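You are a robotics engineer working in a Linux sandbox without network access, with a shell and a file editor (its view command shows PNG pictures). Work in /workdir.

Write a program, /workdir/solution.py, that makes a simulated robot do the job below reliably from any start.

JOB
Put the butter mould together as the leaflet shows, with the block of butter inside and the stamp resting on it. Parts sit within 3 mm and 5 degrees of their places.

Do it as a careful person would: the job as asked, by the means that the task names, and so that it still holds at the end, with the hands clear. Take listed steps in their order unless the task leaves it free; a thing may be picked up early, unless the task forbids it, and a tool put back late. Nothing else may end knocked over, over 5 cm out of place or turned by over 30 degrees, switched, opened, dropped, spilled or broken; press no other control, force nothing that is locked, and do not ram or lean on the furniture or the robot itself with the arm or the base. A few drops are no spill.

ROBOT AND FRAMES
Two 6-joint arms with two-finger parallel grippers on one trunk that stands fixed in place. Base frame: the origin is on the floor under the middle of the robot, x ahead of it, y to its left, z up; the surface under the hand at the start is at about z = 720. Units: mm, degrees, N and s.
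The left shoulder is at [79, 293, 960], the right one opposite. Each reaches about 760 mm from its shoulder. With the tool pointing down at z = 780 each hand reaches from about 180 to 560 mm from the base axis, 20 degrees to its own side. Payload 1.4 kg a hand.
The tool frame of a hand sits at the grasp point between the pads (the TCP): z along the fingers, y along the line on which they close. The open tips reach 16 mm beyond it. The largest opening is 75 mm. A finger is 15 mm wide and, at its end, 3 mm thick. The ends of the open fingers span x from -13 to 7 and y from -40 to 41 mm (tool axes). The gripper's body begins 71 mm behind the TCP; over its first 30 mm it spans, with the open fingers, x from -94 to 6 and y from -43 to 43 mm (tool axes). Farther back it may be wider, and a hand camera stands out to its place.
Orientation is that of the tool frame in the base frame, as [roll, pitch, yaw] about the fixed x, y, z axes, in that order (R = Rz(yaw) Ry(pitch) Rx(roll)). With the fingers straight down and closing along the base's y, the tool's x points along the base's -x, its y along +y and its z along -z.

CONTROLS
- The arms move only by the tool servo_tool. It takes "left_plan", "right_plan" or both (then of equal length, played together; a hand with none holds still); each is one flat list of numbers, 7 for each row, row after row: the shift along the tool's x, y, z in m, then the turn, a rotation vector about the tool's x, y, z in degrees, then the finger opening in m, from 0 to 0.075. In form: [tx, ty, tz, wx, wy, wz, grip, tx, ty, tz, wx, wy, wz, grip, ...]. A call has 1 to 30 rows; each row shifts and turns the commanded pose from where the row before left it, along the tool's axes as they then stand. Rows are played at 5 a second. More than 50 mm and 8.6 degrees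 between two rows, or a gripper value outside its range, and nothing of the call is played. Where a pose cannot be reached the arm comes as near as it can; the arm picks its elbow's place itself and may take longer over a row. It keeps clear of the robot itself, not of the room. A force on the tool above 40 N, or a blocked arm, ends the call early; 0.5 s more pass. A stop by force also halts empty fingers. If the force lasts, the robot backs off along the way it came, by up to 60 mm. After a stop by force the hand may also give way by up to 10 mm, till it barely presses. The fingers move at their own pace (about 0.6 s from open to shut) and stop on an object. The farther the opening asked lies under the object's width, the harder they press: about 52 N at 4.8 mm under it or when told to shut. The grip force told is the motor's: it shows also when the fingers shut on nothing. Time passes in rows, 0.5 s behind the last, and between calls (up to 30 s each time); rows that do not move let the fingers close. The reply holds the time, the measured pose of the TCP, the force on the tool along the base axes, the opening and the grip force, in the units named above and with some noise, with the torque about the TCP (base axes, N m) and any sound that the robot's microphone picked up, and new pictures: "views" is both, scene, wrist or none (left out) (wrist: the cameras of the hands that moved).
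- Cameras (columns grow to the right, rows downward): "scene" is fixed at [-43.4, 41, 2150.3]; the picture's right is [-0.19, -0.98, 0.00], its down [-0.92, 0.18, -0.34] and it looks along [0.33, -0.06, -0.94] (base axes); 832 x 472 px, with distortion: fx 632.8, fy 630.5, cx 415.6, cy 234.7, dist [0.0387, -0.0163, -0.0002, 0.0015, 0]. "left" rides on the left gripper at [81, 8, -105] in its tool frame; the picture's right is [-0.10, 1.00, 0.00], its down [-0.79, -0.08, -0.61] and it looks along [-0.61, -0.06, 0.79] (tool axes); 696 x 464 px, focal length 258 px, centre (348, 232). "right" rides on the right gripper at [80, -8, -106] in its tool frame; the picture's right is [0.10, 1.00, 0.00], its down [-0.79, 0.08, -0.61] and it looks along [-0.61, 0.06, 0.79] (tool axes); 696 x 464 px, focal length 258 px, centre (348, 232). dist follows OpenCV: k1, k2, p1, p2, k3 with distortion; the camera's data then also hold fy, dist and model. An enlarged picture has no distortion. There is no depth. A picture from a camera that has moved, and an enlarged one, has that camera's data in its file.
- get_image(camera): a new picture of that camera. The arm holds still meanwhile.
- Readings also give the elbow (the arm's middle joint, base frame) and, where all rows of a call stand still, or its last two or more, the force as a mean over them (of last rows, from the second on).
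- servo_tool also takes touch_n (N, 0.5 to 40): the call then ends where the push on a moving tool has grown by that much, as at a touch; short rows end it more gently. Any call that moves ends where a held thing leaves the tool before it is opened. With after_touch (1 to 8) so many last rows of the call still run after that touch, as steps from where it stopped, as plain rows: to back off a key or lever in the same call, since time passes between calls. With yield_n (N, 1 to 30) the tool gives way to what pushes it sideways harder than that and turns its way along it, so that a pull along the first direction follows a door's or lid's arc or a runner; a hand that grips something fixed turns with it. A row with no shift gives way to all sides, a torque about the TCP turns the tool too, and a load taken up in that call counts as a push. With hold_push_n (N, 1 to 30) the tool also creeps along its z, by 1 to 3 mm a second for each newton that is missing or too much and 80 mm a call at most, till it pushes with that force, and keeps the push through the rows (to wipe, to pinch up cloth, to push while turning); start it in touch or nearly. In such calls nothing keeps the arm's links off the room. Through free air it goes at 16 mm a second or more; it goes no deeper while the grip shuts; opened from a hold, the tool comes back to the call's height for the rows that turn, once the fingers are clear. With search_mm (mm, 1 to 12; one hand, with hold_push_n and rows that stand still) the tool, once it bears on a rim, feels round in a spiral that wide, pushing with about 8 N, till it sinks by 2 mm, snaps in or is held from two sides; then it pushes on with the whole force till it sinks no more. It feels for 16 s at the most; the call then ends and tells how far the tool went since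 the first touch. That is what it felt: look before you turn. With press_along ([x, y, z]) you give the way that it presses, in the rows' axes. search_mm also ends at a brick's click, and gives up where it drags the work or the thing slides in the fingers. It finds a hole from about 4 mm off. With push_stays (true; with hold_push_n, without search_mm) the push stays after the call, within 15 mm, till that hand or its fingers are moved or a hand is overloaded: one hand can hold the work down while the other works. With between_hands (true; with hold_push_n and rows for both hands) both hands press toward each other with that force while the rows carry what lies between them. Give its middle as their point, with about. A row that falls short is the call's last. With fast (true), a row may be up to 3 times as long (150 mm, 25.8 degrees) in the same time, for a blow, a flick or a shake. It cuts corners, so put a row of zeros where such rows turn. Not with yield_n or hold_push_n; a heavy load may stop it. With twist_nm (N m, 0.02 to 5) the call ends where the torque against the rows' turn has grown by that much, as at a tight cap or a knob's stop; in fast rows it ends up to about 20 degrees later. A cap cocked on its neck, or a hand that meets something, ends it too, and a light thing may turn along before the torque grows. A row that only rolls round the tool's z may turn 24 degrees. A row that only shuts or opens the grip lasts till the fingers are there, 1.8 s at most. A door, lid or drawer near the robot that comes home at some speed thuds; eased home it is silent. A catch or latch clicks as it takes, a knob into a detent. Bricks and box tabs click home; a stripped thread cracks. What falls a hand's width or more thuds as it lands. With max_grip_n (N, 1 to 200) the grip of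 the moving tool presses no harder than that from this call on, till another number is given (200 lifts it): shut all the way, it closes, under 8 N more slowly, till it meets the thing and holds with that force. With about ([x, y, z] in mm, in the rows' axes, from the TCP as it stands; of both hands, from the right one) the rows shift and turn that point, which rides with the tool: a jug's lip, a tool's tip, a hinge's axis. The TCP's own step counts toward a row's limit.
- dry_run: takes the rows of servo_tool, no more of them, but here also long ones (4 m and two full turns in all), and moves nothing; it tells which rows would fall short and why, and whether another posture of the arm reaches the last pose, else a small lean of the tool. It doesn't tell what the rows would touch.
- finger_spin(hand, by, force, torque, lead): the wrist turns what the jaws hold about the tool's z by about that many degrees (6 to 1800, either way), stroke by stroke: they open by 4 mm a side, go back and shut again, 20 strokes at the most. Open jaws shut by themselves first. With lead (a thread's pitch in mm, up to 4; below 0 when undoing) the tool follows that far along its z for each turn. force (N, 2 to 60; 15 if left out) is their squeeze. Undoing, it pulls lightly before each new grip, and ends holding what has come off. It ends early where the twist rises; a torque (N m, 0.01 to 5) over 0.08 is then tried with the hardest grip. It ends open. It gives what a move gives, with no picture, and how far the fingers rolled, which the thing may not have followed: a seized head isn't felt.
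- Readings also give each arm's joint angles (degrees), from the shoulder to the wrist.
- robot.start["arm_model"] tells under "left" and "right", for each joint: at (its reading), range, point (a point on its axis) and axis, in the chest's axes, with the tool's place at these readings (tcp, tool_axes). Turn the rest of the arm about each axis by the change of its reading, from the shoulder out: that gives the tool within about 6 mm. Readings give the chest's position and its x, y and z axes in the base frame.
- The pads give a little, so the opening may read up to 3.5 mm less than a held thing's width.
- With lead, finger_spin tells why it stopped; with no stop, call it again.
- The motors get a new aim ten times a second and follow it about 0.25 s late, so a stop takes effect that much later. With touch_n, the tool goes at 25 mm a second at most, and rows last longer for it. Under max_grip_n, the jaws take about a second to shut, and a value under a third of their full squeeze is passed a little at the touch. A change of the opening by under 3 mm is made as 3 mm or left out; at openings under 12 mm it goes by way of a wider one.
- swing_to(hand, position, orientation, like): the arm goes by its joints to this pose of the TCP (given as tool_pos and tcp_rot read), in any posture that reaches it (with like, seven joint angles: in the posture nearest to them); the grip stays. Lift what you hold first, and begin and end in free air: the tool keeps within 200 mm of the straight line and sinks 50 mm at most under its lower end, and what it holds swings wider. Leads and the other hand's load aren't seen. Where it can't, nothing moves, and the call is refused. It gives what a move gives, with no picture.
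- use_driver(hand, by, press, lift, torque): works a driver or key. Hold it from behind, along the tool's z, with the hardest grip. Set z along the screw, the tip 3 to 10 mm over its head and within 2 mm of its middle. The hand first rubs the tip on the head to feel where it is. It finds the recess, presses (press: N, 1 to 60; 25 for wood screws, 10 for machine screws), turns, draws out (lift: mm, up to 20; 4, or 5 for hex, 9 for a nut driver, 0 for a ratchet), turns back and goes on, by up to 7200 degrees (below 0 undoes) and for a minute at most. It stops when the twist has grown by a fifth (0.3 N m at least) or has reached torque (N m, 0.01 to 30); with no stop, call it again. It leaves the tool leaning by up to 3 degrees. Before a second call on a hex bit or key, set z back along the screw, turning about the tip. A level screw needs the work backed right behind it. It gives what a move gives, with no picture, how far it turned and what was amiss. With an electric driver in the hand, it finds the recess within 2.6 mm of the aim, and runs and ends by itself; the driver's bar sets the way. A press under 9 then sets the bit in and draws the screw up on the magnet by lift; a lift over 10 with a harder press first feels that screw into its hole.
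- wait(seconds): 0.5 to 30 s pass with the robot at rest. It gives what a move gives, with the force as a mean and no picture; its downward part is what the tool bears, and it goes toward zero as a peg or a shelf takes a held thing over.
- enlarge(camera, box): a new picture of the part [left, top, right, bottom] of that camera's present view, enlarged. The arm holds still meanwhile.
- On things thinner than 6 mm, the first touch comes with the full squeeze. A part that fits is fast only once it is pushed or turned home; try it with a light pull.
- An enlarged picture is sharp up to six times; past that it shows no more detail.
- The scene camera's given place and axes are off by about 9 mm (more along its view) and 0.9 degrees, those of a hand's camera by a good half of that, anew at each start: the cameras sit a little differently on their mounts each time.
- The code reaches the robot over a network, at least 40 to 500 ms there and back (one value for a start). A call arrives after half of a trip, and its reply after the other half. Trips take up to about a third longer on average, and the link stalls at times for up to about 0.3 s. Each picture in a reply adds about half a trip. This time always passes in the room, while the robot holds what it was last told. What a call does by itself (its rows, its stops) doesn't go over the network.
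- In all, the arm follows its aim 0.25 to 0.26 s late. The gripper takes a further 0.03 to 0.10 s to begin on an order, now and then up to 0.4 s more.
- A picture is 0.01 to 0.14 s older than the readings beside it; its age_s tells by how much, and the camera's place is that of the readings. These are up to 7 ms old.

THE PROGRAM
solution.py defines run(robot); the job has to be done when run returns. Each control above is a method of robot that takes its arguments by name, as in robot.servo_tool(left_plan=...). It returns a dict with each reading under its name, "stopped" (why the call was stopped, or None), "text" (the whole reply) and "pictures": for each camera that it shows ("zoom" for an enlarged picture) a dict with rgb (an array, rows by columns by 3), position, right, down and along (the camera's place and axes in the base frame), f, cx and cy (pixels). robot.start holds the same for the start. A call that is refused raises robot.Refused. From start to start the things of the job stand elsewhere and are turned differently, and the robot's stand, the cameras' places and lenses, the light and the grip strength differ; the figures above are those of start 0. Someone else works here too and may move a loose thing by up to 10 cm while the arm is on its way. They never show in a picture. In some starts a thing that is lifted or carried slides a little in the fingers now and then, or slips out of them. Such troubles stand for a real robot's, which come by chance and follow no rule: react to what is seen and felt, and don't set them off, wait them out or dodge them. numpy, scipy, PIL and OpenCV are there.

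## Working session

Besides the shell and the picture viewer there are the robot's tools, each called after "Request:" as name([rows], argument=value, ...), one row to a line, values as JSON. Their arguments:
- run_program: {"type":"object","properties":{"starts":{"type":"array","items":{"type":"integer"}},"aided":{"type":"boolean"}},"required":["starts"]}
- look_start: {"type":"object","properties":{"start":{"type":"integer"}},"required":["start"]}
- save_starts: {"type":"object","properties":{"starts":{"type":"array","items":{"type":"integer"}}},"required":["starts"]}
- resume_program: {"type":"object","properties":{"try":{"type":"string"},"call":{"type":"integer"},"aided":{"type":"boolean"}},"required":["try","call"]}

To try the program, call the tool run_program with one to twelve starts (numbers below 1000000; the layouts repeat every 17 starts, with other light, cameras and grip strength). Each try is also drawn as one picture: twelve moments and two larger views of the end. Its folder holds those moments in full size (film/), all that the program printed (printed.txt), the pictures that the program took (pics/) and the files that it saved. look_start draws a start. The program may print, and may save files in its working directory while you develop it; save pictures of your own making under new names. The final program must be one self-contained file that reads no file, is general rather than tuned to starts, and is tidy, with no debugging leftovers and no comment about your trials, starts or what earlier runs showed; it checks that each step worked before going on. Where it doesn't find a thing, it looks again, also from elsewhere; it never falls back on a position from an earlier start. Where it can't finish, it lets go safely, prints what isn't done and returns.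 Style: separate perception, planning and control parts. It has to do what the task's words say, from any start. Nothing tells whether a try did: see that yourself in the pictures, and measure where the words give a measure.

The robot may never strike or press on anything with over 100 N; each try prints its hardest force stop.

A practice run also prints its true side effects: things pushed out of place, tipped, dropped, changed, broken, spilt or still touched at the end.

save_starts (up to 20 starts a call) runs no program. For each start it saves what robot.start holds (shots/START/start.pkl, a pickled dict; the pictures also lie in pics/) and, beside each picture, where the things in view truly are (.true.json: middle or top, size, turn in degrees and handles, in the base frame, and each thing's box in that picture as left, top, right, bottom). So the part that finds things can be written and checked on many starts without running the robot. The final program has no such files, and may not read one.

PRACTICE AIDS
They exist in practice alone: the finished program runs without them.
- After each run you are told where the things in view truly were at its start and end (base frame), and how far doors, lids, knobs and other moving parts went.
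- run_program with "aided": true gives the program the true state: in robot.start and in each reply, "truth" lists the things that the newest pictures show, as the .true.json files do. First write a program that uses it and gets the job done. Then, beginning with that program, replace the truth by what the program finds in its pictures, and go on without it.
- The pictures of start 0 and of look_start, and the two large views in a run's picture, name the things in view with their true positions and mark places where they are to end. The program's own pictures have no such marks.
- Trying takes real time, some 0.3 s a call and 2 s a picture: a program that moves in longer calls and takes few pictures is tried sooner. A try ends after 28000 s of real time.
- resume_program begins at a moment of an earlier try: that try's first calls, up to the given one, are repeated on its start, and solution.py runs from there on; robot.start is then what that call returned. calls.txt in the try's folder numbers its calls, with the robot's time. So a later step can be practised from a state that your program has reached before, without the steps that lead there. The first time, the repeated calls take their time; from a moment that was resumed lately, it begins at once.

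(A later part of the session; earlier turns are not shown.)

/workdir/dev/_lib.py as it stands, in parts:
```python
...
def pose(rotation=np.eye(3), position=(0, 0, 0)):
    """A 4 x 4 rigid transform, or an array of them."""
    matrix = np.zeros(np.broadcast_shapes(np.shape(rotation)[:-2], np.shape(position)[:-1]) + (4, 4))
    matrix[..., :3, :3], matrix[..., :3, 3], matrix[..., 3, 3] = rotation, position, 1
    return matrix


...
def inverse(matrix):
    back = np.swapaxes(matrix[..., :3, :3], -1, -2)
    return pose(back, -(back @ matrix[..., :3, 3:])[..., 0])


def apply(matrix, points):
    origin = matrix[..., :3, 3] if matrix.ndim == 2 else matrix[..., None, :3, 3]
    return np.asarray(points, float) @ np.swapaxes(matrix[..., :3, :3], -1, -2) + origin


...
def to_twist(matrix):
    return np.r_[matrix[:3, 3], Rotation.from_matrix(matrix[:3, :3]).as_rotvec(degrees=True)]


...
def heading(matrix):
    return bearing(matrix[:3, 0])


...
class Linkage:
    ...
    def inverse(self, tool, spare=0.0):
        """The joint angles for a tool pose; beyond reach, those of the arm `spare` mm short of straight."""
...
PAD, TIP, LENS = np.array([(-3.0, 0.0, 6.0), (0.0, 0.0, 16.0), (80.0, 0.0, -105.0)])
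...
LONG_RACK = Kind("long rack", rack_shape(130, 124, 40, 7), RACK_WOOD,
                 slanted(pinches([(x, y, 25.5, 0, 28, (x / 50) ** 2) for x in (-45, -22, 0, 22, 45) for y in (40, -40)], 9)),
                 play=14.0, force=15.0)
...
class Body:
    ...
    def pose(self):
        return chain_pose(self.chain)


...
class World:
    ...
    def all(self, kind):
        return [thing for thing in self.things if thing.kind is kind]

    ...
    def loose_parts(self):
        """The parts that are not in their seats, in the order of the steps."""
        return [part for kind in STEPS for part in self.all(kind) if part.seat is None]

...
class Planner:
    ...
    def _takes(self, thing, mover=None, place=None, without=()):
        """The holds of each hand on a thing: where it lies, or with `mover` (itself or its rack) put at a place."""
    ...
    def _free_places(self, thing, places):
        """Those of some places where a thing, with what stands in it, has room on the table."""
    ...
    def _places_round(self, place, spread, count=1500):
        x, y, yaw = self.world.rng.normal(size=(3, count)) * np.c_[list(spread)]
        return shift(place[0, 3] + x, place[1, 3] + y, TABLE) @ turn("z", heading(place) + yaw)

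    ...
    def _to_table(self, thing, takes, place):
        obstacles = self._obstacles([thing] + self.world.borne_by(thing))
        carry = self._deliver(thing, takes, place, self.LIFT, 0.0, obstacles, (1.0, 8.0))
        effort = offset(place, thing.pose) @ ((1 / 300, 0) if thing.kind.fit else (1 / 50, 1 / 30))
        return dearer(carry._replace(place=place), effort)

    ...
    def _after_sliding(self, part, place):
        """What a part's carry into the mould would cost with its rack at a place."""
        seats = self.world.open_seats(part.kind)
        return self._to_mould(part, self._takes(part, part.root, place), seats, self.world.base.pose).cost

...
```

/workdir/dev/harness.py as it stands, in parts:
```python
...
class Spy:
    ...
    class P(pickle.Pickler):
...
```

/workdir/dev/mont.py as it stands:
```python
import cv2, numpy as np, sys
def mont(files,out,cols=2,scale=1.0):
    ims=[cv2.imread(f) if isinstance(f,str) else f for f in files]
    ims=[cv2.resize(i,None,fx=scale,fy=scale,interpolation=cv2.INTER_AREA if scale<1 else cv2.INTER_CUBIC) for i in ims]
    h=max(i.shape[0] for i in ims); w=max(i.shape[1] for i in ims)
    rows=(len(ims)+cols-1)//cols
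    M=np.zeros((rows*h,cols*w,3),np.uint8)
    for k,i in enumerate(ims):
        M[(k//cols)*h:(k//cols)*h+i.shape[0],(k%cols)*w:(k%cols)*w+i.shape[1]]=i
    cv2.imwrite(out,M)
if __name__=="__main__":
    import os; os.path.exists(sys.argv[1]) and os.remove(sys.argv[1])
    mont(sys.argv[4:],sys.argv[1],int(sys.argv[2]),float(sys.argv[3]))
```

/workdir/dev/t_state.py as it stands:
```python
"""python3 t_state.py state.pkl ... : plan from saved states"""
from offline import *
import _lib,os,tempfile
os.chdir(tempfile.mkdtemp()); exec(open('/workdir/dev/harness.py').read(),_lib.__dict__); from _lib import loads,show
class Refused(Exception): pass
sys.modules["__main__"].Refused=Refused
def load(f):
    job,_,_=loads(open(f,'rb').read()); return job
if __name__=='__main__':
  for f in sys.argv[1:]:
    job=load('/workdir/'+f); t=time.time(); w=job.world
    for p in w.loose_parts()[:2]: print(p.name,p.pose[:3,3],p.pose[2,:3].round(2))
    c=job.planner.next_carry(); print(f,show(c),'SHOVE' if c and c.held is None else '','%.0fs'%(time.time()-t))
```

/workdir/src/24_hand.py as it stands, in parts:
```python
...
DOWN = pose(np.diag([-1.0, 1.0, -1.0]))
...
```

View /tmp/m.png

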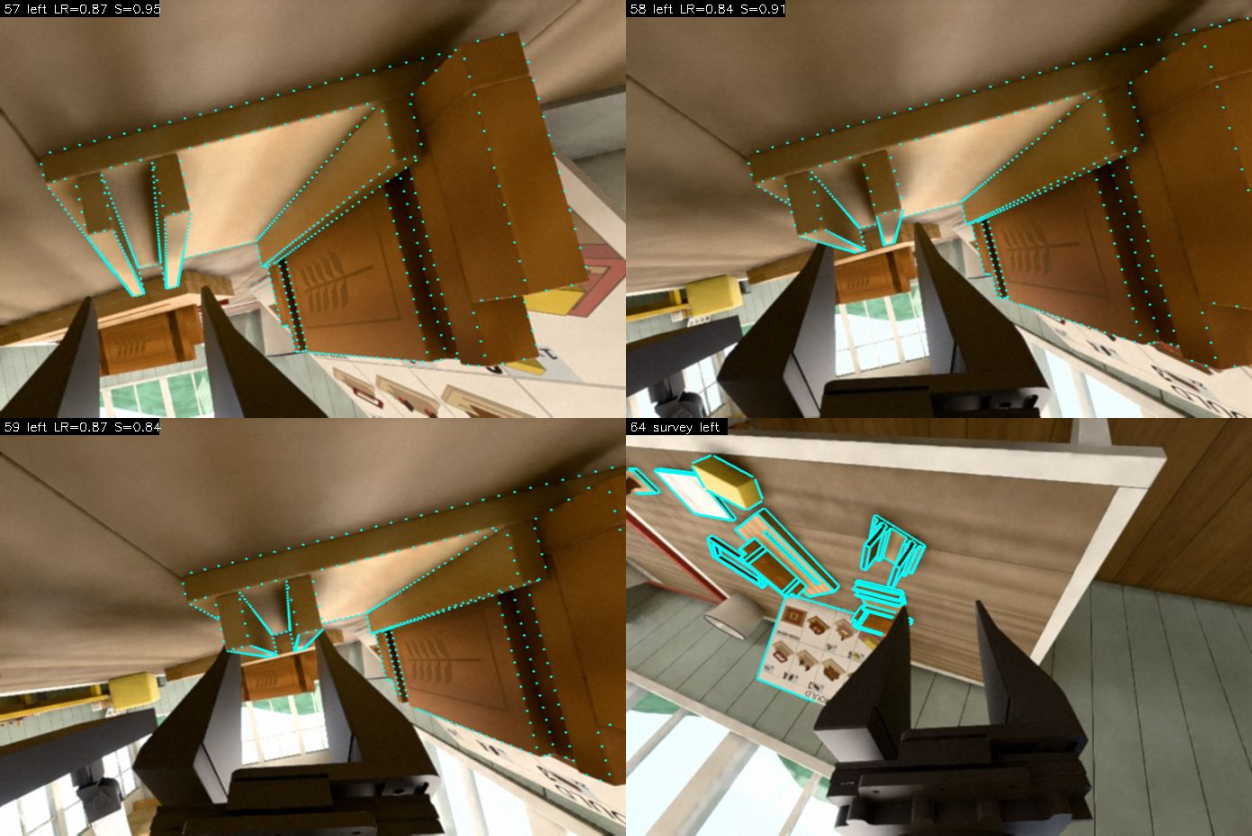

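```bash
cd /workdir/dev && cat ../src/24_hand.py && cat > t_slide.py <<'E'
from t_state import *
job=load('/workdir/'+sys.argv[1]); w,P=job.world,job.planner
for l in w.belief.links: l.given=None
rack=w.all(LONG_RACK)[0]; part=w.loose_parts()[0] if w.loose_parts() else None
print('rack',rack.pose[:2,3],heading(rack.pose),'homes',[(r.name,h[:2,3],heading(h)) for r,h in P.homes.items()],'failed',len(P.failed))
T=P._takes(rack)
for s,h in T.items():
    o=np.argsort(h.cost)[:5]; print(s,np.isfinite(h.cost).sum(),[(round(h.cost[i],1),to_twist(h.taken[i]@DOWN)) for i in o if np.isfinite(h.cost[i])])
if part:
  for k in range(3):
    t=time.time(); pl=P._free_places(rack,P._places_round(rack.pose,(65,65,25))); cs=[P._to_table(rack,T,p) for p in pl]; cs=[c for c in cs if np.isfinite(c.cost)]
    o=[P._after_sliding(part,c.place) for c in cs]
    print(len(pl),len(cs),np.isfinite(o).sum(),sorted((round(c.cost+x,1),round(c.cost,1),tuple(c.place[:2,3].round()),round(heading(c.place))) for c,x in zip(cs,o) if np.isfinite(x))[:3],'%.0fs'%(time.time()-t))
E
python3 t_slide.py runs/058_start1045/state_098.pkl; python3 t_slide.py runs/058_start1045/state_128.pkl;  python3 t_slide.py runs/058_start1045/state_796.pkl
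```

```text
TABLE = 720.0
FULL_OPENING = 75.0
DOWN = pose(np.diag([-1.0, 1.0, -1.0]))
PAD, TIP, LENS = np.array([(-3.0, 0.0, 6.0), (0.0, 0.0, 16.0), (80.0, 0.0, -105.0)])

# A finger in the tool's frame, from its tip back: z, the x of its back edge, and its thickness.
FINGER = np.array([(16, -4.8, 2.5), (11, -9.4, 3.5), (6, -14.0, 4.4), (0, -18.9, 5.5), (-8, -23.9, 6.8),
                   (-14, -27.7, 8.7), (-20, -31.6, 11.3), (-30, -41, 15.5), (-40, -56, 19.7), (-50, -72, 26),
                   (-60, -95, 32)])
FINGER_FRONT = 6.0
HAND_BODY = [box((-95, 7), 96, (-90, -60)), box((-74, -14), 60, (-200, -90))]
HAND_CAMERA = [box((-14, 78), 24, (-122, -106)), box((74, 102), 42, (-128, -100))]
ARM_LINKS = [box(84, 76, (-40, 300)), box(84, 76, (-40, 288)), box((-100, 36), 68, (-30, 106))]


def finger_boxes(opening):
    return [box((back, FINGER_FRONT + 1), (sign * opening / 2, sign * (opening / 2 + thickness + 0.5)), (low, high + 0.5))
            for sign in (1, -1) for (high, _, _), (low, back, thickness) in zip(FINGER, FINGER[1:])]


def arm_solids(linkage, joints, opening, with_camera=True):
    *links, _, tool = linkage.frames(joints)
    gripper = finger_boxes(opening) + HAND_BODY + (HAND_CAMERA if with_camera else [])
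    return [(frame, link[None]) for frame, link in zip(links, ARM_LINKS)] + [(tool, np.array(gripper))]


FINGER_BALLS = np.array([(x, sign * thickness / 2, min(z, 16 - thickness / 2), thickness / 2)
                         for sign in (1, -1) for z, back, thickness in FINGER
                         for x in np.linspace(back + thickness / 2, FINGER_FRONT - thickness / 2, 4)])
HAND_BALLS = np.vstack([FINGER_BALLS, fill_with_balls(HAND_BODY + HAND_CAMERA) + (0, 0, 0, 3)])
HAND_BALL_SIDES = np.r_[np.sign(FINGER_BALLS[:, 1]), np.zeros(len(HAND_BALLS) - len(FINGER_BALLS))]
LINK_BALLS = [fill_with_balls([link]) + (0, 0, 0, 6) for link in ARM_LINKS]


class FingerOutline:
    """The outline of the two fingers as their own camera sees it; it serves as a Shape."""

    radius = 0.0

    def __init__(self, opening):
        back = [(x, 0, z) for z, x, _ in FINGER[:7]]
        front = [(FINGER_FRONT, 0, FINGER[0, 0])] + [(FINGER_FRONT, thickness, z) for z, _, thickness in FINGER[:9]]
        pieces = np.array([pair for line in (back, front) for pair in zip(line, line[1:])]) + (0, opening / 2, 0)
        pieces = np.vstack([pieces, pieces * (1, -1, 1)])
        self.edge = np.repeat(np.arange(len(pieces)), 3)
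        self.along = (pieces[:, 1] - pieces[:, 0])[self.edge]
        self.points = pieces[self.edge, 0] + self.along * np.tile((0.2, 0.5, 0.8), len(pieces))[:, None]
        self.face_a = self.face_b = np.zeros_like(self.points)

    def edges_from(self, eye):
        return np.arange(len(self.points)), self.points, np.ones(len(self.points), bool)

rack [640.4  93.4] -94.88464076929608 homes [] failed 0
left 43 [(np.float64(2.6), array([  0.8, -41. ,  32.1, -30.9, -13.8, 175.2])), (np.float64(2.7), array([-20.1, -41. ,  31.9, -15.6, -14. , 178. ])), (np.float64(2.7), array([-21.2, -41. ,  32.1, -30.9, -13.8, 175.2])), (np.float64(2.9), array([  1.9, -41. ,  31.9, -15.6, -14. , 178. ])), (np.float64(3.0), array([ -0.4, -41. ,  32.1, -45.9, -13.5, 171.1]))]
right 0 []
371 286 0 [] 44s
375 291 0 [] 43s
360 266 0 [] 41s
rack [643.6  91.1] -94.73984042224805 homes [('long rack', array([640.4,  93.4]), np.float64(-94.88464076929608))] failed 1
left 35 [(np.float64(3.1), array([  0.8, -41. ,  32.1, -30.9, -13.8, 175.2])), (np.float64(3.1), array([-21.2, -41. ,  32.1, -30.9, -13.8, 175.2])), (np.float64(3.3), array([-20.1, -41. ,  31.9, -15.6, -14. , 178. ])), (np.float64(3.4), array([ -0.4, -41. ,  32.1, -45.9, -13.5, 171.1])), (np.float64(3.5), array([-43.1, -41. ,  31.9, -15.6, -14. , 178. ]))]
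right 0 []
384 270 1 [(np.float64(21.7), np.float64(11.5), (np.float64(618.0), np.float64(77.0)), -4)] 40s
373 263 0 [] 40s
388 291 0 [] 43s
rack [582.7  97.2] 82.17424594532507 homes [('long rack', array([640.4,  93.4]), np.float64(-94.88464076929608))] failed 1
left 218 [(np.float64(0.2), array([-1.9, 40. , 31.9,  0. , 10. ,  0. ])), (np.float64(0.3), array([20.1, 40. , 31.9,  0. , 10. ,  0. ])), (np.float64(0.3), array([19. , 40. , 31.5,  0. ,  0. ,  0. ])), (np.float64(0.4), array([-3. , 40. , 31.5,  0. ,  0. ,  0. ])), (np.float64(0.4), array([ 26. ,  40. ,  30.9,  15.7,  -0. , 179.3]))]
right 12 [(np.float64(3.0), array([-28.2,  40. ,  28.2,   0. , -40. ,   0. ])), (np.float64(3.9), array([-28.2,  40.2,  28.2,  -4.3, -40. ,   1.6])), (np.float64(4.4), array([ -6.2,  40.2,  28.2,  -4.3, -40. ,   1.6])), (np.float64(5.3), array([ 15.5,  40. ,  27.1,   0. , -50. ,   0. ])), (np.float64(5.9), array([ 15.5,  40.1,  27.1,  -4.2, -50. ,   2. ]))]
```

View /workdir/runs/058_start1045/film.png

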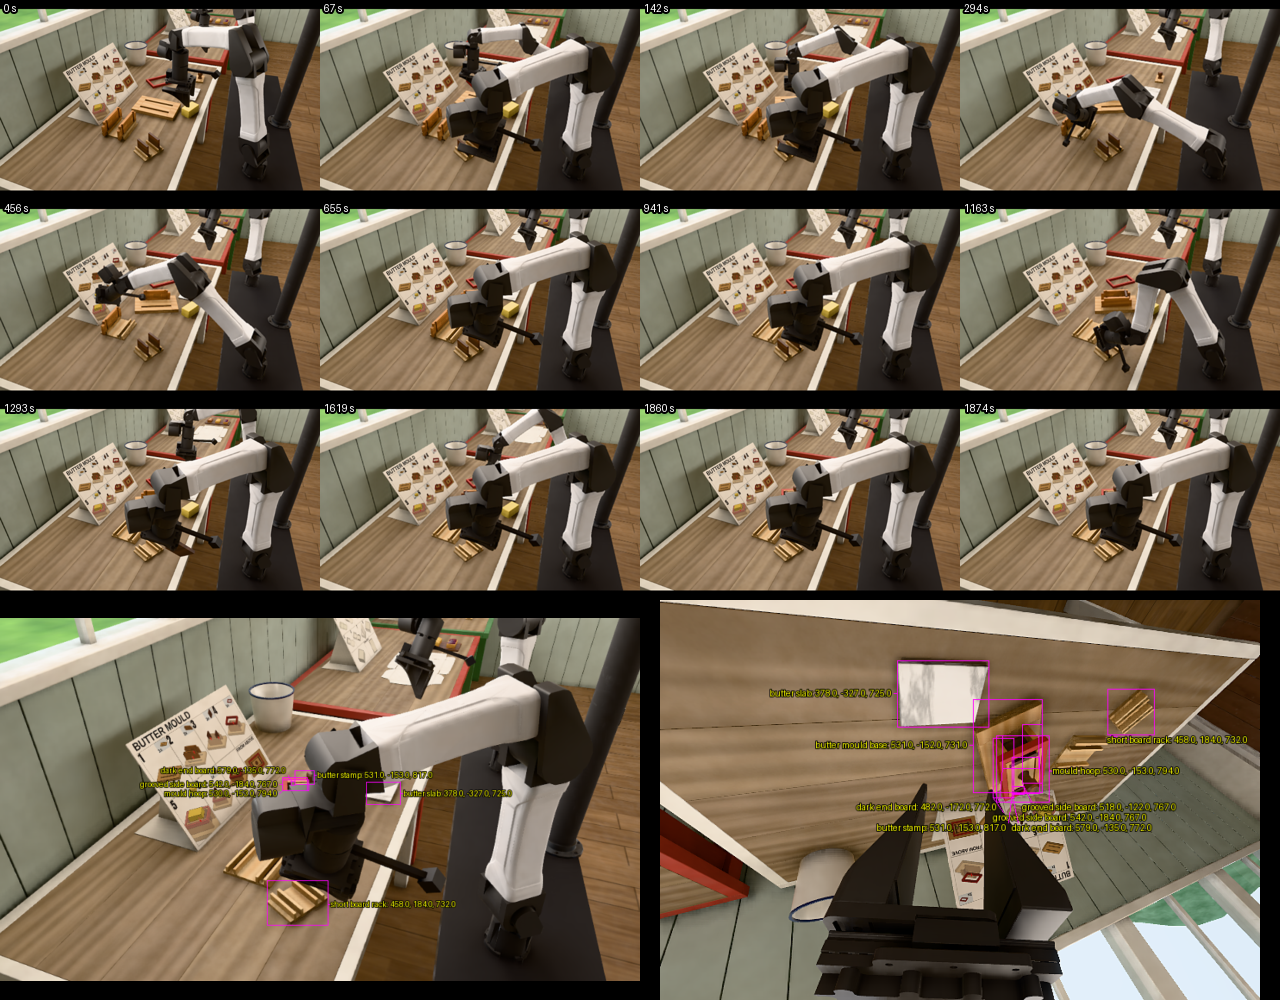

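```bash
cd /workdir && for d in 039_start110 044_start127 049_start212 053_start1028; do echo $d; grep -E "PLAN|ONWARD|MISHAP" runs/$d/log.txt | cut -c1-200 | grep -v -E "PLAN (hoop|butter|stamp)"; done; echo; grep -E "PLAN (long|short) rack|MISHAP.*rack" runs/0[3-6]*/log.txt | cut -c1-170
```

```text
039_start110
[19 9s] === PLAN side board left cost 7.3 [ 13.5  -0.2  56.6   5.6 -50.   -2.6] SEAT [ 0.  33.5]
[76 163s] === PLAN long rack left cost 8.9 [ -0.4 -41.   30.1 -45.9 -13.5 171.1] TABLE [570.6  63.1] [72.8 19.3] z
[99 230s] === PLAN side board right cost 3.0 [  42.2   -0.1   57.7  -61.2    4.4 -168.1] SEAT [ -0.  -33.5]
[144 322s] === PLAN end board left cost 2.2 [ -2.2   0.   48.7   0.  -40.    0. ] SEAT [-52.   0.]
[215 482s] === PLAN end board left cost 2.2 [-3.  0. 52.  0.  0.  0.] TABLE [406.9  98.9] [72.7 57.2] z
[234 547s] === PLAN end board right cost 2.0 [  2.2  -0.   48.7  61.6  -0.  169.1] SEAT [52.  0.]
[382 831s] MISHAP the stamp left the fingers in travel
[440 933s] === PLAN long rack left cost 7.8 [-21.2 -40.5  30.1 -31.1  -6.9 176.4] TABLE [639.6  87.4] [68.5 22.7] z
[464 990s] === PLAN None
044_start127
[19 9s] === PLAN side board right cost 6.0 [-74.5   0.1  45.6  -2.8 -50.    1.3] SEAT [ 0.  33.5]
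[86 154s] === PLAN side board right cost 0.1 [  4.   -0.   60.4  15.7  -0.  179.3] SEAT [ -0.  -33.5]
[120 208s] === PLAN long rack left cost 13.0 [-15.5  40.1  25.1  75.2   6.3 161.3] TABLE [630.   76.2] [13.5 60.3] z
[141 288s] === PLAN side board left cost 1.6 [-41.6   0.   58.7   0.  -30.    0. ] SEAT [ 0.  33.5]
[194 385s] === PLAN end board left cost 2.0 [  2.2  -0.   48.7  61.6  -0.  169.1] SEAT [-52.   0.]
[251 500s] === PLAN end board left cost 2.3 [  4.   -0.   51.4  15.7  -0.  179.3] TABLE [514.3 124.3] [92.1 72. ] z
[276 573s] === PLAN end board right cost 1.9 [  2.2  -0.   48.7  61.6  -0.  169.1] SEAT [52.  0.]
[342 695s] MISHAP the hoop has moved in take
[498 954s] MISHAP the stamp left the fingers in travel
[556 1044s] === PLAN long rack left cost 10.7 [ 28.2  40.2  26.2  61.    6.6 167.6] TABLE [632.7  88.3] [17.2 55.9] z
[579 1097s] === PLAN None
049_start212
[19 9s] === PLAN side board right cost 6.7 [-74.5   0.2  45.6  -5.6 -50.    2.6] SEAT [ 0.  33.5]
[51 101s] === PLAN side board right cost 0.2 [  4.   -0.   60.4  15.7  -0.  179.3] SEAT [ -0.  -33.5]
[64 126s] MISHAP the side board left the fingers in travel
[74 136s] === PLAN long rack left cost 16.4 [-0.8 41.  30.1 -8.9 20.  -1.6] TABLE [586.8  65.1] [57.9  9.3] z
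[87 198s] MISHAP the fingers did not close on the long rack in take
[92 210s] === PLAN long rack left cost 12.1 [-15.5  40.1  25.1  75.2   6.3 161.3] TABLE [636.6  79.4] [13.3 56.2] z
[128 319s] === PLAN side board left cost 1.6 [-41.6   0.   58.7   0.  -30.    0. ] SEAT [ 0.  33.5]
[188 429s] === PLAN end board left cost 1.9 [  2.2  -0.   48.7  61.6  -0.  169.1] SEAT [-52.   0.]
[271 587s] === PLAN end board left cost 2.2 [  3.  -0.  52.   0.   0. 180.] TABLE [504.8 129.7] [89.8 83.5] z
[292 654s] === PLAN end board right cost 2.0 [  2.2  -0.   48.7  61.6  -0.  169.1] SEAT [52.  0.]
[497 1019s] === PLAN long rack left cost 11.4 [ 28.2  40.2  26.2  61.    6.6 167.6] TABLE [634.2  89. ] [23.  54.1] z
[514 1061s] === PLAN None
053_start1028
[19 8s] === PLAN side board right cost 6.2 [-74.5   0.1  45.6  -2.8 -50.    1.3] SEAT [ 0.  33.5]
[96 165s] === PLAN side board right cost 0.1 [  4.   -0.   60.4  15.7  -0.  179.3] SEAT [ -0.  -33.5]
[129 214s] === PLAN long rack left cost 12.5 [-15.5  40.1  25.1  75.2   6.3 161.3] TABLE [627.2  79.2] [14.8 41.1] z
[143 272s] MISHAP the fingers did not close on the long rack in take
[148 283s] === PLAN long rack left cost 14.2 [-15.5  40.1  25.1  75.2   6.3 161.3] TABLE [635.5  87. ] [ 2.7 70.3] z
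[159 332s] MISHAP the fingers did not close on the long rack in take
[164 343s] === PLAN long rack left cost 15.3 [-21.6  41.   30.1  -8.8  29.9  -2.4] TABLE [591.1  89.4] [49.9  9.7] z
[193 428s] MISHAP the fingers did not close on the long rack in take
[198 440s] === PLAN long rack left cost 16.7 [-15.5  40.1  25.1  75.2   6.3 161.3] TABLE [642.3  92.5] [ 3.2 53.7] z
[218 514s] === PLAN side board left cost 1.9 [ -6.2   0.   57.7   0.  -40.    0. ] SEAT [ 0.  33.5]
[262 588s] === PLAN end board left cost 1.9 [ -2.2   0.   48.7   0.  -40.    0. ] SEAT [-52.   0.]
[307 663s] === PLAN end board left cost 1.5 [-3.  0. 52.  0.  0.  0.] TABLE [422.7  92.3] [71.2 20. ] z
[326 723s] === PLAN end board right cost 1.3 [ -5.6   0.   49.7   0.  -30.    0. ] SEAT [52.  0.]
[539 1076s] === PLAN long rack left cost 12.7 [ 49.9  40.4  28.1  31.1   6.9 176.4] TABLE [627.4  91.4] [ 3.4 49.4] z
[556 1114s] === PLAN None

runs/038_start41/log.txt:[143 284s] === PLAN long rack left cost 4.3 [-25.   40.5  29.5  -4.5   0.    0. ] TABLE [593.3 282.1] [34.9 45.3] z
runs/039_start108/log.txt:[70 118s] === PLAN long rack left cost 4.0 [-0.8 40.5 30.1 -4.5 20.  -0.8] TABLE [550.9 289.6] [99.1  1.3] z
runs/039_start108/log.txt:[384 685s] === PLAN long rack left cost 4.2 [-0.8 40.5 30.1 -4.5 20.  -0.8] TABLE [650.3 303.8] [99.3  2.1] z
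runs/039_start109/log.txt:[94 197s] === PLAN long rack left cost 4.0 [ 25.  -40.   29.5   0.    0.  180. ] TABLE [592.9 280.9] [32.3 37.1] z
runs/039_start109/log.txt:[394 776s] === PLAN long rack left cost 4.6 [  3.  -40.5  29.5  -0.   -7.1 179.9] TABLE [622.1 298. ] [34.8 35. ] z
runs/039_start110/log.txt:[76 163s] === PLAN long rack left cost 8.9 [ -0.4 -41.   30.1 -45.9 -13.5 171.1] TABLE [570.6  63.1] [72.8 19.3] z
runs/039_start110/log.txt:[440 933s] === PLAN long rack left cost 7.8 [-21.2 -40.5  30.1 -31.1  -6.9 176.4] TABLE [639.6  87.4] [68.5 22.7] z
runs/044_start125/log.txt:[103 228s] === PLAN long rack left cost 4.3 [-1.9 40.5 29.9 -4.5 10.  -0.4] TABLE [523.7 282.8] [129.4   4.8] z
runs/044_start125/log.txt:[627 1254s] === PLAN long rack left cost 5.3 [-0.8 40.5 30.1 -4.5 20.  -0.8] TABLE [651.9 304.1] [132.2   3.1] z
runs/044_start126/log.txt:[70 144s] === PLAN long rack left cost 4.0 [ 25.  -40.   29.5   0.    0.  180. ] TABLE [594.3 278.8] [31.9 33.8] z
runs/044_start126/log.txt:[584 1099s] === PLAN long rack left cost 3.9 [ 25.  -40.   29.5   0.    0.  180. ] TABLE [617.6 294.9] [26.5 34.6] z
runs/044_start127/log.txt:[120 208s] === PLAN long rack left cost 13.0 [-15.5  40.1  25.1  75.2   6.3 161.3] TABLE [630.   76.2] [13.5 60.3] z
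runs/044_start127/log.txt:[556 1044s] === PLAN long rack left cost 10.7 [ 28.2  40.2  26.2  61.    6.6 167.6] TABLE [632.7  88.3] [17.2 55.9] z
runs/048_start201/log.txt:[120 224s] === PLAN long rack left cost 4.0 [-3.  40.  29.5  0.   0.   0. ] TABLE [528.6 173.8] [39.3 15.3] z
runs/048_start201/log.txt:[551 987s] === PLAN long rack left cost 2.5 [-3.  40.  29.5  0.   0.   0. ] TABLE [553.7 201.4] [32.6 13.6] z
runs/048_start210/log.txt:[76 122s] === PLAN long rack left cost 4.0 [-0.8 40.5 30.1 -4.5 20.  -0.8] TABLE [541.9 287. ] [108.3   1.5] z
runs/048_start210/log.txt:[376 664s] === PLAN long rack left cost 4.3 [-0.8 40.5 30.1 -4.5 20.  -0.8] TABLE [648.2 301.7] [113.    1.6] z
runs/048_start211/log.txt:[84 164s] === PLAN long rack left cost 4.1 [-3.  40.  29.5  0.   0.   0. ] TABLE [581.9 261.5] [53.9 37.9] z
runs/048_start211/log.txt:[395 684s] === PLAN long rack left cost 3.7 [-25.   40.   29.5   0.    0.    0. ] TABLE [620.7 300.5] [52.  37.1] z
runs/049_start212/log.txt:[74 136s] === PLAN long rack left cost 16.4 [-0.8 41.  30.1 -8.9 20.  -1.6] TABLE [586.8  65.1] [57.9  9.3] z
runs/049_start212/log.txt:[87 198s] MISHAP the fingers did not close on the long rack in take
runs/049_start212/log.txt:[92 210s] === PLAN long rack left cost 12.1 [-15.5  40.1  25.1  75.2   6.3 161.3] TABLE [636.6  79.4] [13.3 56.2] z
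runs/049_start212/log.txt:[497 1019s] === PLAN long rack left cost 11.4 [ 28.2  40.2  26.2  61.    6.6 167.6] TABLE [634.2  89. ] [23.  54.1] z
runs/049_start218/log.txt:[73 147s] === PLAN long rack left cost 3.9 [  3.  -40.   29.5   0.    0.  180. ] TABLE [525.1 170.1] [45.  29.3] z
runs/049_start218/log.txt:[399 712s] === PLAN long rack left cost 3.4 [  3.  -40.   29.5   0.    0.  180. ] TABLE [557.1 200.1] [42.4 26.7] z
runs/053_start1026/log.txt:[59 112s] === PLAN long rack left cost 4.0 [  1.9 -40.5  29.9 -15.6  -7.  178.8] TABLE [530.1 303.8] [118.6   2.1] z
runs/053_start1026/log.txt:[80 178s] MISHAP the fingers did not close on the long rack in take
runs/053_start1026/log.txt:[85 191s] === PLAN long rack left cost 5.8 [ -0.4 -40.5  30.2 -46.3  -6.8 172.6] TABLE [529.6 281.8] [125.6   3.6] z
runs/053_start1026/log.txt:[96 243s] MISHAP the fingers did not close on the long rack in take
runs/053_start1026/log.txt:[101 255s] === PLAN long rack left cost 7.2 [-26.9 -40.4  28.1   4.5 -20.   -0.8] TABLE [537.6 301.7] [117.5   3.7] z
runs/053_start1026/log.txt:[122 332s] MISHAP the fingers did not close on the long rack in take
runs/053_start1026/log.txt:[127 342s] === PLAN long rack left cost 8.1 [-20.1 -40.5  29.9 -15.6  -7.  178.8] TABLE [550.1 275.8] [110.1   1.1] z
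runs/053_start1026/log.txt:[138 397s] MISHAP the fingers did not close on the long rack in take
runs/053_start1026/log.txt:[143 409s] === PLAN long rack left cost 9.2 [-48.  -40.9  29.4   9.    0.    0. ] TABLE [520.2 280.7] [140.9   0.4] z
runs/053_start1026/log.txt:[162 481s] MISHAP the fingers did not close on the long rack in take
runs/053_start1026/log.txt:[167 492s] === PLAN long rack left cost 11.0 [-19.  -40.9  29.4  -0.  -14.1 179.4] TABLE [533.7 300.8] [128.8   2.1] z
runs/053_start1026/log.txt:[178 548s] MISHAP the fingers did not close on the long rack in take
runs/053_start1027/log.txt:[77 175s] === PLAN long rack left cost 4.5 [-25.   40.5  29.5  -4.5   0.    0. ] TABLE [603.5 291.2] [18.4 36.5] z
runs/053_start1027/log.txt:[311 630s] === PLAN long rack left cost 4.2 [-3.  40.5 29.5 -4.5  0.   0. ] TABLE [622.3 296. ] [27.4 38.1] z
runs/053_start1028/log.txt:[129 214s] === PLAN long rack left cost 12.5 [-15.5  40.1  25.1  75.2   6.3 161.3] TABLE [627.2  79.2] [14.8 41.1] z
runs/053_start1028/log.txt:[143 272s] MISHAP the fingers did not close on the long rack in take
runs/053_start1028/log.txt:[148 283s] === PLAN long rack left cost 14.2 [-15.5  40.1  25.1  75.2   6.3 161.3] TABLE [635.5  87. ] [ 2.7 70.3] z
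runs/053_start1028/log.txt:[159 332s] MISHAP the fingers did not close on the long rack in take
runs/053_start1028/log.txt:[164 343s] === PLAN long rack left cost 15.3 [-21.6  41.   30.1  -8.8  29.9  -2.4] TABLE [591.1  89.4] [49.9  9.7] z
runs/053_start1028/log.txt:[193 428s] MISHAP the fingers did not close on the long rack in take
runs/053_start1028/log.txt:[198 440s] === PLAN long rack left cost 16.7 [-15.5  40.1  25.1  75.2   6.3 161.3] TABLE [642.3  92.5] [ 3.2 53.7] z
runs/053_start1028/log.txt:[539 1076s] === PLAN long rack left cost 12.7 [ 49.9  40.4  28.1  31.1   6.9 176.4] TABLE [627.4  91.4] [ 3.4 49.4] z
runs/057_start1026/log.txt:[59 0s] === PLAN long rack left cost 3.5 [  1.9 -40.5  31.9 -15.6  -7.  178.8] TABLE [530.1 303.8] [118.6   2.1] z
runs/057_start1026/log.txt:[366 759s] === PLAN long rack left cost 3.8 [  1.9 -40.5  31.9 -15.6  -7.  178.8] TABLE [649.6 301.3] [120.2   0.9] z
runs/058_start1043/log.txt:[68 105s] === PLAN long rack left cost 3.6 [  1.9 -40.5  31.9 -15.6  -7.  178.8] TABLE [515.3 300.8] [133.1   5.1] z
runs/058_start1043/log.txt:[340 586s] === PLAN long rack left cost 4.9 [  1.9 -40.5  31.9 -15.6  -7.  178.8] TABLE [647.6 303.2] [127.5   7.1] z
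runs/058_start1044/log.txt:[85 173s] === PLAN long rack left cost 3.9 [ 25.  -40.5  31.5  -0.   -7.1 179.9] TABLE [606.7 290.1] [17.1 39.3] z
runs/058_start1044/log.txt:[380 713s] === PLAN long rack left cost 3.1 [  4.  -40.   30.9  15.7  -0.  179.3] TABLE [619.5 297.9] [18.8 37.9] z
runs/058_start1045/log.txt:[98 227s] === PLAN long rack left cost 18.2 [ -6.5 -40.2  27.    8.4 -49.9  -3.9] TABLE [625.8 109.3] [ 21.6 111.7] z
runs/058_start1045/log.txt:[128 322s] MISHAP the fingers did not close on the long rack in take
```

```bash
cd /workdir && cat src/70_arm.py; cat dev/t_grip4.py; printf 'def run(robot):\n    print(robot.start["text"][:900])\n' > solution.py
```

```text
# ----------------------------------------------------------------------------
# Control
# ----------------------------------------------------------------------------

class Drag:
    """How far an arm's joints rest from their aims: each droops, and trails by its friction. Both are learnt."""

    USUAL_FRICTION = np.array([0.32, 1.55, 0.9, 0.8, 0.7, 0.7])
    SCATTER = np.array([0.08, 0.15, 0.25, 0.3, 0.12, 0.12])
    SAG = np.array([0.1, 0.25, 0.3, 0.7, 0.7, 0.4])

    def __init__(self):
        self.state = np.c_[np.zeros(6), self.USUAL_FRICTION]
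        self.covariance = np.c_[self.SAG, 0.25 * self.USUAL_FRICTION][:, None] ** 2 * np.eye(2)

    @staticmethod
    def _terms(joints, direction):
        """What droop and friction count for; the shoulder's friction grows as the arm leans out."""
        load = np.array([1, 0.75 + 0.65 * math.sin(math.radians(joints[1])), 1, 1, 1, 1])
        return np.c_[np.ones(6), direction * load]

    def aim(self, joints, direction=0):
        """The aims that bring the joints to some angles, if they get there moving in these directions."""
        return joints + (self.state * self._terms(joints, direction)).sum(axis=1)

    def doubt(self, amount):
        """Allows for a change of posture or load."""
        self.covariance += (amount * np.c_[self.SAG, 0.1 * self.USUAL_FRICTION])[:, None] ** 2 * np.eye(2)

    def learn(self, joints, direction, aim, roughness):
        """Takes in where the joints came to rest for some aims; direction 0 tells nothing."""
        terms = self._terms(joints, direction) * (direction != 0)[:, None]
        shared = (self.covariance @ terms[..., None])[..., 0]
        gain = shared / ((terms * shared).sum(axis=1) + (roughness * self.SCATTER) ** 2)[:, None]
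        self.state = self.state + gain * np.clip(aim - self.aim(joints, direction), -2, 2)[:, None]
        self.covariance = self.covariance - gain[..., None] * shared[:, None]


class Arm:
    """Drives one arm by its joints, leading each by as much as it drags."""

    LEAST_STEP = np.array([0.06, 0.12, 0.15, 0.15, 0.12, 0.15])

    def __init__(self, robot, side):
        self.robot, self.side, self.linkage, self.drag = robot, side, Linkage(side), Drag()
        self.read(robot.start)
        self.aim, self.direction, self.adrift, self.opening = self.joints.copy(), np.zeros(6), True, FULL_OPENING

    def read(self, reply):
        """Takes the readings of a reply; the tool's pose sharpens the rounded joint angles."""
        joints = np.delete(reply[f"{self.side}_joint angles"], 2)
        rotation = Rotation.from_euler("xyz", reply[f"{self.side}_tcp_rot"], degrees=True).as_matrix()
        miss = to_twist(inverse(self.linkage.forward(joints)) @ pose(rotation, reply[f"{self.side}_tool_pos"]))
        weights = np.array([0.3, 0.3, 0.3, 1, 1, 1])
        system = np.vstack([self.linkage.jacobian(joints) * weights[:, None], np.eye(6)])
        self.joints = joints + np.linalg.lstsq(system, np.r_[miss * weights, np.zeros(6)], rcond=None)[0]
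        self.width, self.reply = reply[f"{self.side}_grip_width"], reply

    def _steps(self, start, end, speed):
        """Aims from `start` to `end`, a row apart."""
        count = 1
        while True:
            aims = np.linspace(start, end, count + 1)
            tools = self.linkage.forward(aims)
            longest = max((np.array(list(map(offset, tools, tools[1:]))) / (speed, 7.5)).max(),
                          np.abs(end - start).max() / count / max(0.2 * speed, 1.0))
            if longest <= 1:
                return list(aims[1:])
            count = max(count + 1, math.ceil(count * longest))

    def _play(self, aims, **options):
        """Sends the aims as rows; tells whether all of them were played."""
        for first in range(0, len(aims), 30):
            batch = aims[first:first + 30]
            tools = self.linkage.forward([self.aim] + batch)
            rows = [np.r_[to_twist(step) * (1e-3, 1e-3, 1e-3, 1, 1, 1), self.opening * 1e-3]
                    for step in inverse(tools[:-1]) @ tools[1:]]
            self.read(self.robot.servo_tool(**{f"{self.side}_plan": np.ravel(rows).tolist()}, **options))
            self.aim = batch[-1]
            if self.reply["stopped"] or any("out of reach" in key for key in self.reply):
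                self.aim, self.direction, self.adrift = self.drag.aim(self.joints), np.zeros(6), True
                self.drag.doubt(3)
                return False
        return True

    def follow(self, path, speed=30.0, free=True):
        """Moves through joint targets at `speed` mm a row. A move through free air teaches how the joints drag."""
        aims, here, moved, direction = [self.aim], self.joints, np.zeros(6), self.direction
        for target in np.clip(path, self.linkage.LOW + 1, self.linkage.HIGH - 1.5):
            moving = np.abs(target - here) > self.LEAST_STEP
            moved = np.where(moving, np.where(moved * (target - here) > 0, moved, 0) + target - here, moved)
            turning, direction = moving & (np.sign(moved) != direction), np.where(moving, np.sign(moved), direction)
            if turning.any():
                aims += self._steps(aims[-1], np.where(turning, self.drag.aim(here, 0.7 * direction), aims[-1]), 45)
            still = np.clip(aims[-1], self.drag.aim(here, -1), self.drag.aim(here, 1))
            aims += self._steps(aims[-1], np.where(moving, self.drag.aim(target, direction), still), speed)
            here = np.where(moving, target, here)
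        self.drag.doubt(0.08 + 0.02 * np.abs(here - self.joints).max())
        start, self.direction, done = self.joints, direction, self._play(aims[1:] + aims[-1:])
        if done and free:
            stirred, short = direction * (self.joints - start) > 0.05, direction * (here - self.joints) > 0
            telling = (np.abs(moved) > 2 * self.LEAST_STEP) & (stirred | short)
            self.drag.learn(self.joints, direction * telling, self.aim, 1 + (speed / 15) ** 2)
        return done

    def relax(self):
        """Stops pushing against whatever the tool bears on."""
        self.direction = np.zeros(6)
        return self._play(self._steps(self.aim, self.drag.aim(self.joints), 6))

    def anchor(self):
        """Sends the aim as an absolute pose; at the start and after a stop the robot's own may differ from it."""
        tool = self.linkage.forward(self.aim)
        angles = Rotation.from_matrix(tool[:3, :3]).as_euler("xyz", degrees=True)
        self.read(self.robot.swing_to(hand=self.side, position=tool[:3, 3].tolist(), orientation=angles.tolist(),
                                      like=np.insert(self.aim, 2, 0).tolist()))
        self.adrift, self.direction, self.drag = False, np.zeros(6), Drag()

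    def grip(self, opening, force):
        """Sets the fingers, and waits until they have come to rest."""
        self.opening = opening
        self.drag.doubt(0.7)
        for _ in range(4):
            before = self.width
            self._play([self.aim] * 3, max_grip_n=force)
            if abs(self.width - opening) < 1.5 or abs(self.width - before) < 1.0:
                return
def run(robot):
    job=Job(Spy(robot)); job._step_back(); job._locate(); w,P,S=job.world,job.planner,job.skills
    b=w.all(BUTTER)[0]
    for _ in range(3):
        takes=P._takes(b)
        side=min(takes,key=lambda s:takes[s].cost.min()); h=takes[side]; i=h.cost.argmin()
        c=Carry(0,b,side,h.taken[i],h.held[i],h.width[i]); arm=S.arms[side]
        try: S._reach_for(c,75); break
        except Mishap as e: job._step_back(); job._locate()
    out=open('trials.txt','w',buffering=1); F=[]; stops=[0]
    def note():
        stops[0]+=bool(arm.reply['stopped']); return '%.1f/%.1f%s'%(arm.width,arm.reply[side+'_grasp_force'],'!' if arm.reply['stopped'] else '')
    def rows(op,f=200,n=3):
        arm.opening=op; arm._play([arm.aim]*n,max_grip_n=f); return note()
    home=w.hands[side].pose; rng=np.random.default_rng(1)
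    for k in range(TRIALS):
        if k%4==2 or arm.adrift:
            try:
                if arm.adrift: S._glide(side,[shift(z=60)@home],20); arm.anchor(); S._glide(side,[shift(z=30)@home],8,True)
                S._glide(side,[home@shift(y=rng.uniform(-3,3))@turn('z',rng.uniform(-3,3))@turn('x',rng.uniform(-2,2))],6)
            except (Mishap,robot.Refused): pass
        w0=arm.width; ask=w0-round(w0-47.75)+0.4; o=[rows(ask)]; F.append(arm.reply[side+'_grasp_force'])
        if k%8==1: o.append(rows(ask,n=30))
        bad=F[-1]<1.0 or arm.width<45
        print(w0,'%.1f'%ask,*o,file=out); rows(75,200,1)
        if bad: break
    print('trials',k+1,'BROKEN' if bad else 'ok','F',np.percentile(F,[0,10,50,90,100]),'stops',stops[0]); S.rise(side)
```

Request:
resume_program(try="058_start1045", call=127, aided=true)

```text
start 1045: the program ran to its end; ended at 321 s after 0 calls; force stops 0; side effects: bm rack a is still touched; picture: runs/064_start1045/film.png
truly, at the start (base frame, mm): butter mould base middle [520.0, -124.0, 731.0], turned -4.0 degrees; grooved side board middle [676.0, 82.0, 763.0], turned -95.0 degrees; dark end board middle [442.0, 158.0, 758.0], turned -121.0 degrees; grooved side board middle [596.0, 89.0, 763.0], turned -95.0 degrees; dark end board middle [473.0, 210.0, 758.0], turned -121.0 degrees; mould hoop middle [586.0, -418.0, 728.0], turned 45.0 degrees; block of cold butter middle [340.0, -141.0, 743.0], turned -116.0 degrees; butter stamp middle [350.0, -525.0, 749.0], turned -88.0 degrees; butter slab middle [378.0, -327.0, 725.0], turned -94.0 degrees; short board rack middle [458.0, 184.0, 732.0], turned -31.0 degrees; long board rack middle [636.0, 86.0, 732.0], turned -95.0 degrees
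truly, at the end (base frame, mm): butter mould base middle [531.0, -152.0, 731.0], turned 21.0 degrees; grooved side board middle [682.0, 83.0, 763.0], turned -95.0 degrees; dark end board middle [442.0, 158.0, 758.0], turned -121.0 degrees; grooved side board middle [543.0, -184.0, 767.0], turned -159.0 degrees; dark end board middle [473.0, 210.0, 758.0], turned -121.0 degrees; mould hoop middle [586.0, -418.0, 728.0], turned 45.0 degrees; block of cold butter middle [340.0, -141.0, 743.0], turned -116.0 degrees; butter stamp middle [350.0, -525.0, 749.0], turned -88.0 degrees; long board rack middle [642.0, 86.0, 732.0], turned -95.0 degrees; short board rack middle [458.0, 184.0, 732.0], turned -31.0 degrees; butter slab middle [378.0, -327.0, 725.0], turned -94.0 degrees; butter mould leaflet middle [820.0, -122.0, 853.0], turned -96.0 degrees
time_s: 320.5
left_tool_pos: [595.8, 88.7, 741.7]
left_tcp_rot: [170.3, 48.6, 78.7]
left_contact_force: [-1.2, 1.5, 3.3]
left_mean force: [-2.02, 0.82, 2.31]
left_ft_torque: [0.03, 0.21, -0.05]
left_grip_width: 37.2
left_grasp_force: 15.0
left_joint angles: [12.2, 76.4, 0.0, 43.0, 45.3, 42.6, -78.0]
left_elbow: [330.1, 242.1, 1021.9]
right_tool_pos: [297.3, -402.8, 990.4]
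right_tcp_rot: [160.0, 11.3, 176.8]
right_contact_force: [0.0, 0.2, -1.7]
right_mean force: [-0.13, 0.6, -1.28]
right_ft_torque: [-0.02, 0.0, -0.04]
right_grip_width: 22.2
right_grasp_force: 0.0
right_joint angles: [-33.0, 4.9, 0.0, 98.2, 77.5, 67.1, -31.9]
right_elbow: [96.0, -322.9, 1223.0]
left joints allow a turn about the tool's z of: [40.0, -20.0]
chest position: [-0.1, -0.1, 960.1]
chest axes: [[1.0, 0.0, 0.0], [0.0, 1.0, 0.0], [0.0, 0.0, 1.0]]
```

```bash
cd /workdir/dev && python3 - <<'E'
from t_state import *
job=load('/workdir/runs/058_start1045/state_128.pkl'); w=job.world; rack=w.all(LONG_RACK)[0]; h=w.hands['left']
T=inverse(rack.pose)@h.pose; print(to_twist(T@DOWN), 'planned',to_twist(job.planner.failed[0].taken@DOWN))
for name,F in (('now',T),('plan',job.planner.failed[0].taken)):
  for s in (1,-1): print(name,[apply(F,(x,s*21,z)) for x,z in ((6,16),(-4.8,16),(6,0))], 'lens',apply(F,LENS))
E
ls ../runs/064_start1045/pics; python3 mont.py /tmp/m.png 2 1.2 ../runs/064_start1045/pics/*left.png ../runs/064_start1045/pics/*right.png
```

```text
[ -5.3 -41.4  26.5   7.8 -50.5  -3.6] planned [ -6.5 -40.2  27.    8.4 -49.9  -3.9]
now [array([  3.2, -18.5,  14.8]), array([ 10. , -19.7,  23.1]), array([ -9.2, -20. ,  24.9])] lens [-137.2  -42.3   31.4]
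now [array([  3.2, -60.1,   8.8]), array([ 10.1, -61.2,  17. ]), array([ -9.1, -61.5,  18.8])] lens [-137.2  -42.3   31.4]
plan [array([  1.9, -17.2,  15.6]), array([  8.8, -18.5,  23.8]), array([-10.4, -18.8,  25.8])] lens [-138.4  -41.2   33.2]
plan [array([  1.9, -58.7,   9.1]), array([  8.8, -60. ,  17.2]), array([-10.4, -60.3,  19.2])] lens [-138.4  -41.2   33.2]ls: cannot access '../runs/064_start1045/pics': No such file or directory
[ WARN:0@0.006] global loadsave.cpp:275 findDecoder imread_('../runs/064_start1045/pics/*left.png'): can't open/read file: check file path/integrity
[ WARN:0@0.006] global loadsave.cpp:275 findDecoder imread_('../runs/064_start1045/pics/*right.png'): can't open/read file: check file path/integrity
Traceback (most recent call last):
  File "/workdir/dev/mont.py", line 13, in <module>
    mont(sys.argv[4:],sys.argv[1],int(sys.argv[2]),float(sys.argv[3]))
    ~~~~^^^^^^^^^^^^^^^^^^^^^^^^^^^^^^^^^^^^^^^^^^^^^^^^^^^^^^^^^^^^^^
  File "/workdir/dev/mont.py", line 4, in mont
    ims=[cv2.resize(i,None,fx=scale,fy=scale,interpolation=cv2.INTER_AREA if scale<1 else cv2.INTER_CUBIC) for i in ims]
         ~~~~~~~~~~^^^^^^^^^^^^^^^^^^^^^^^^^^^^^^^^^^^^^^^^^^^^^^^^^^^^^^^^^^^^^^^^^^^^^^^^^^^^^^^^^^^^^^^
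cv2.error: OpenCV(4.12.0) /io/opencv/modules/imgproc/src/resize.cpp:4208: error: (-215:Assertion failed) !ssize.empty() in function 'resize'
```

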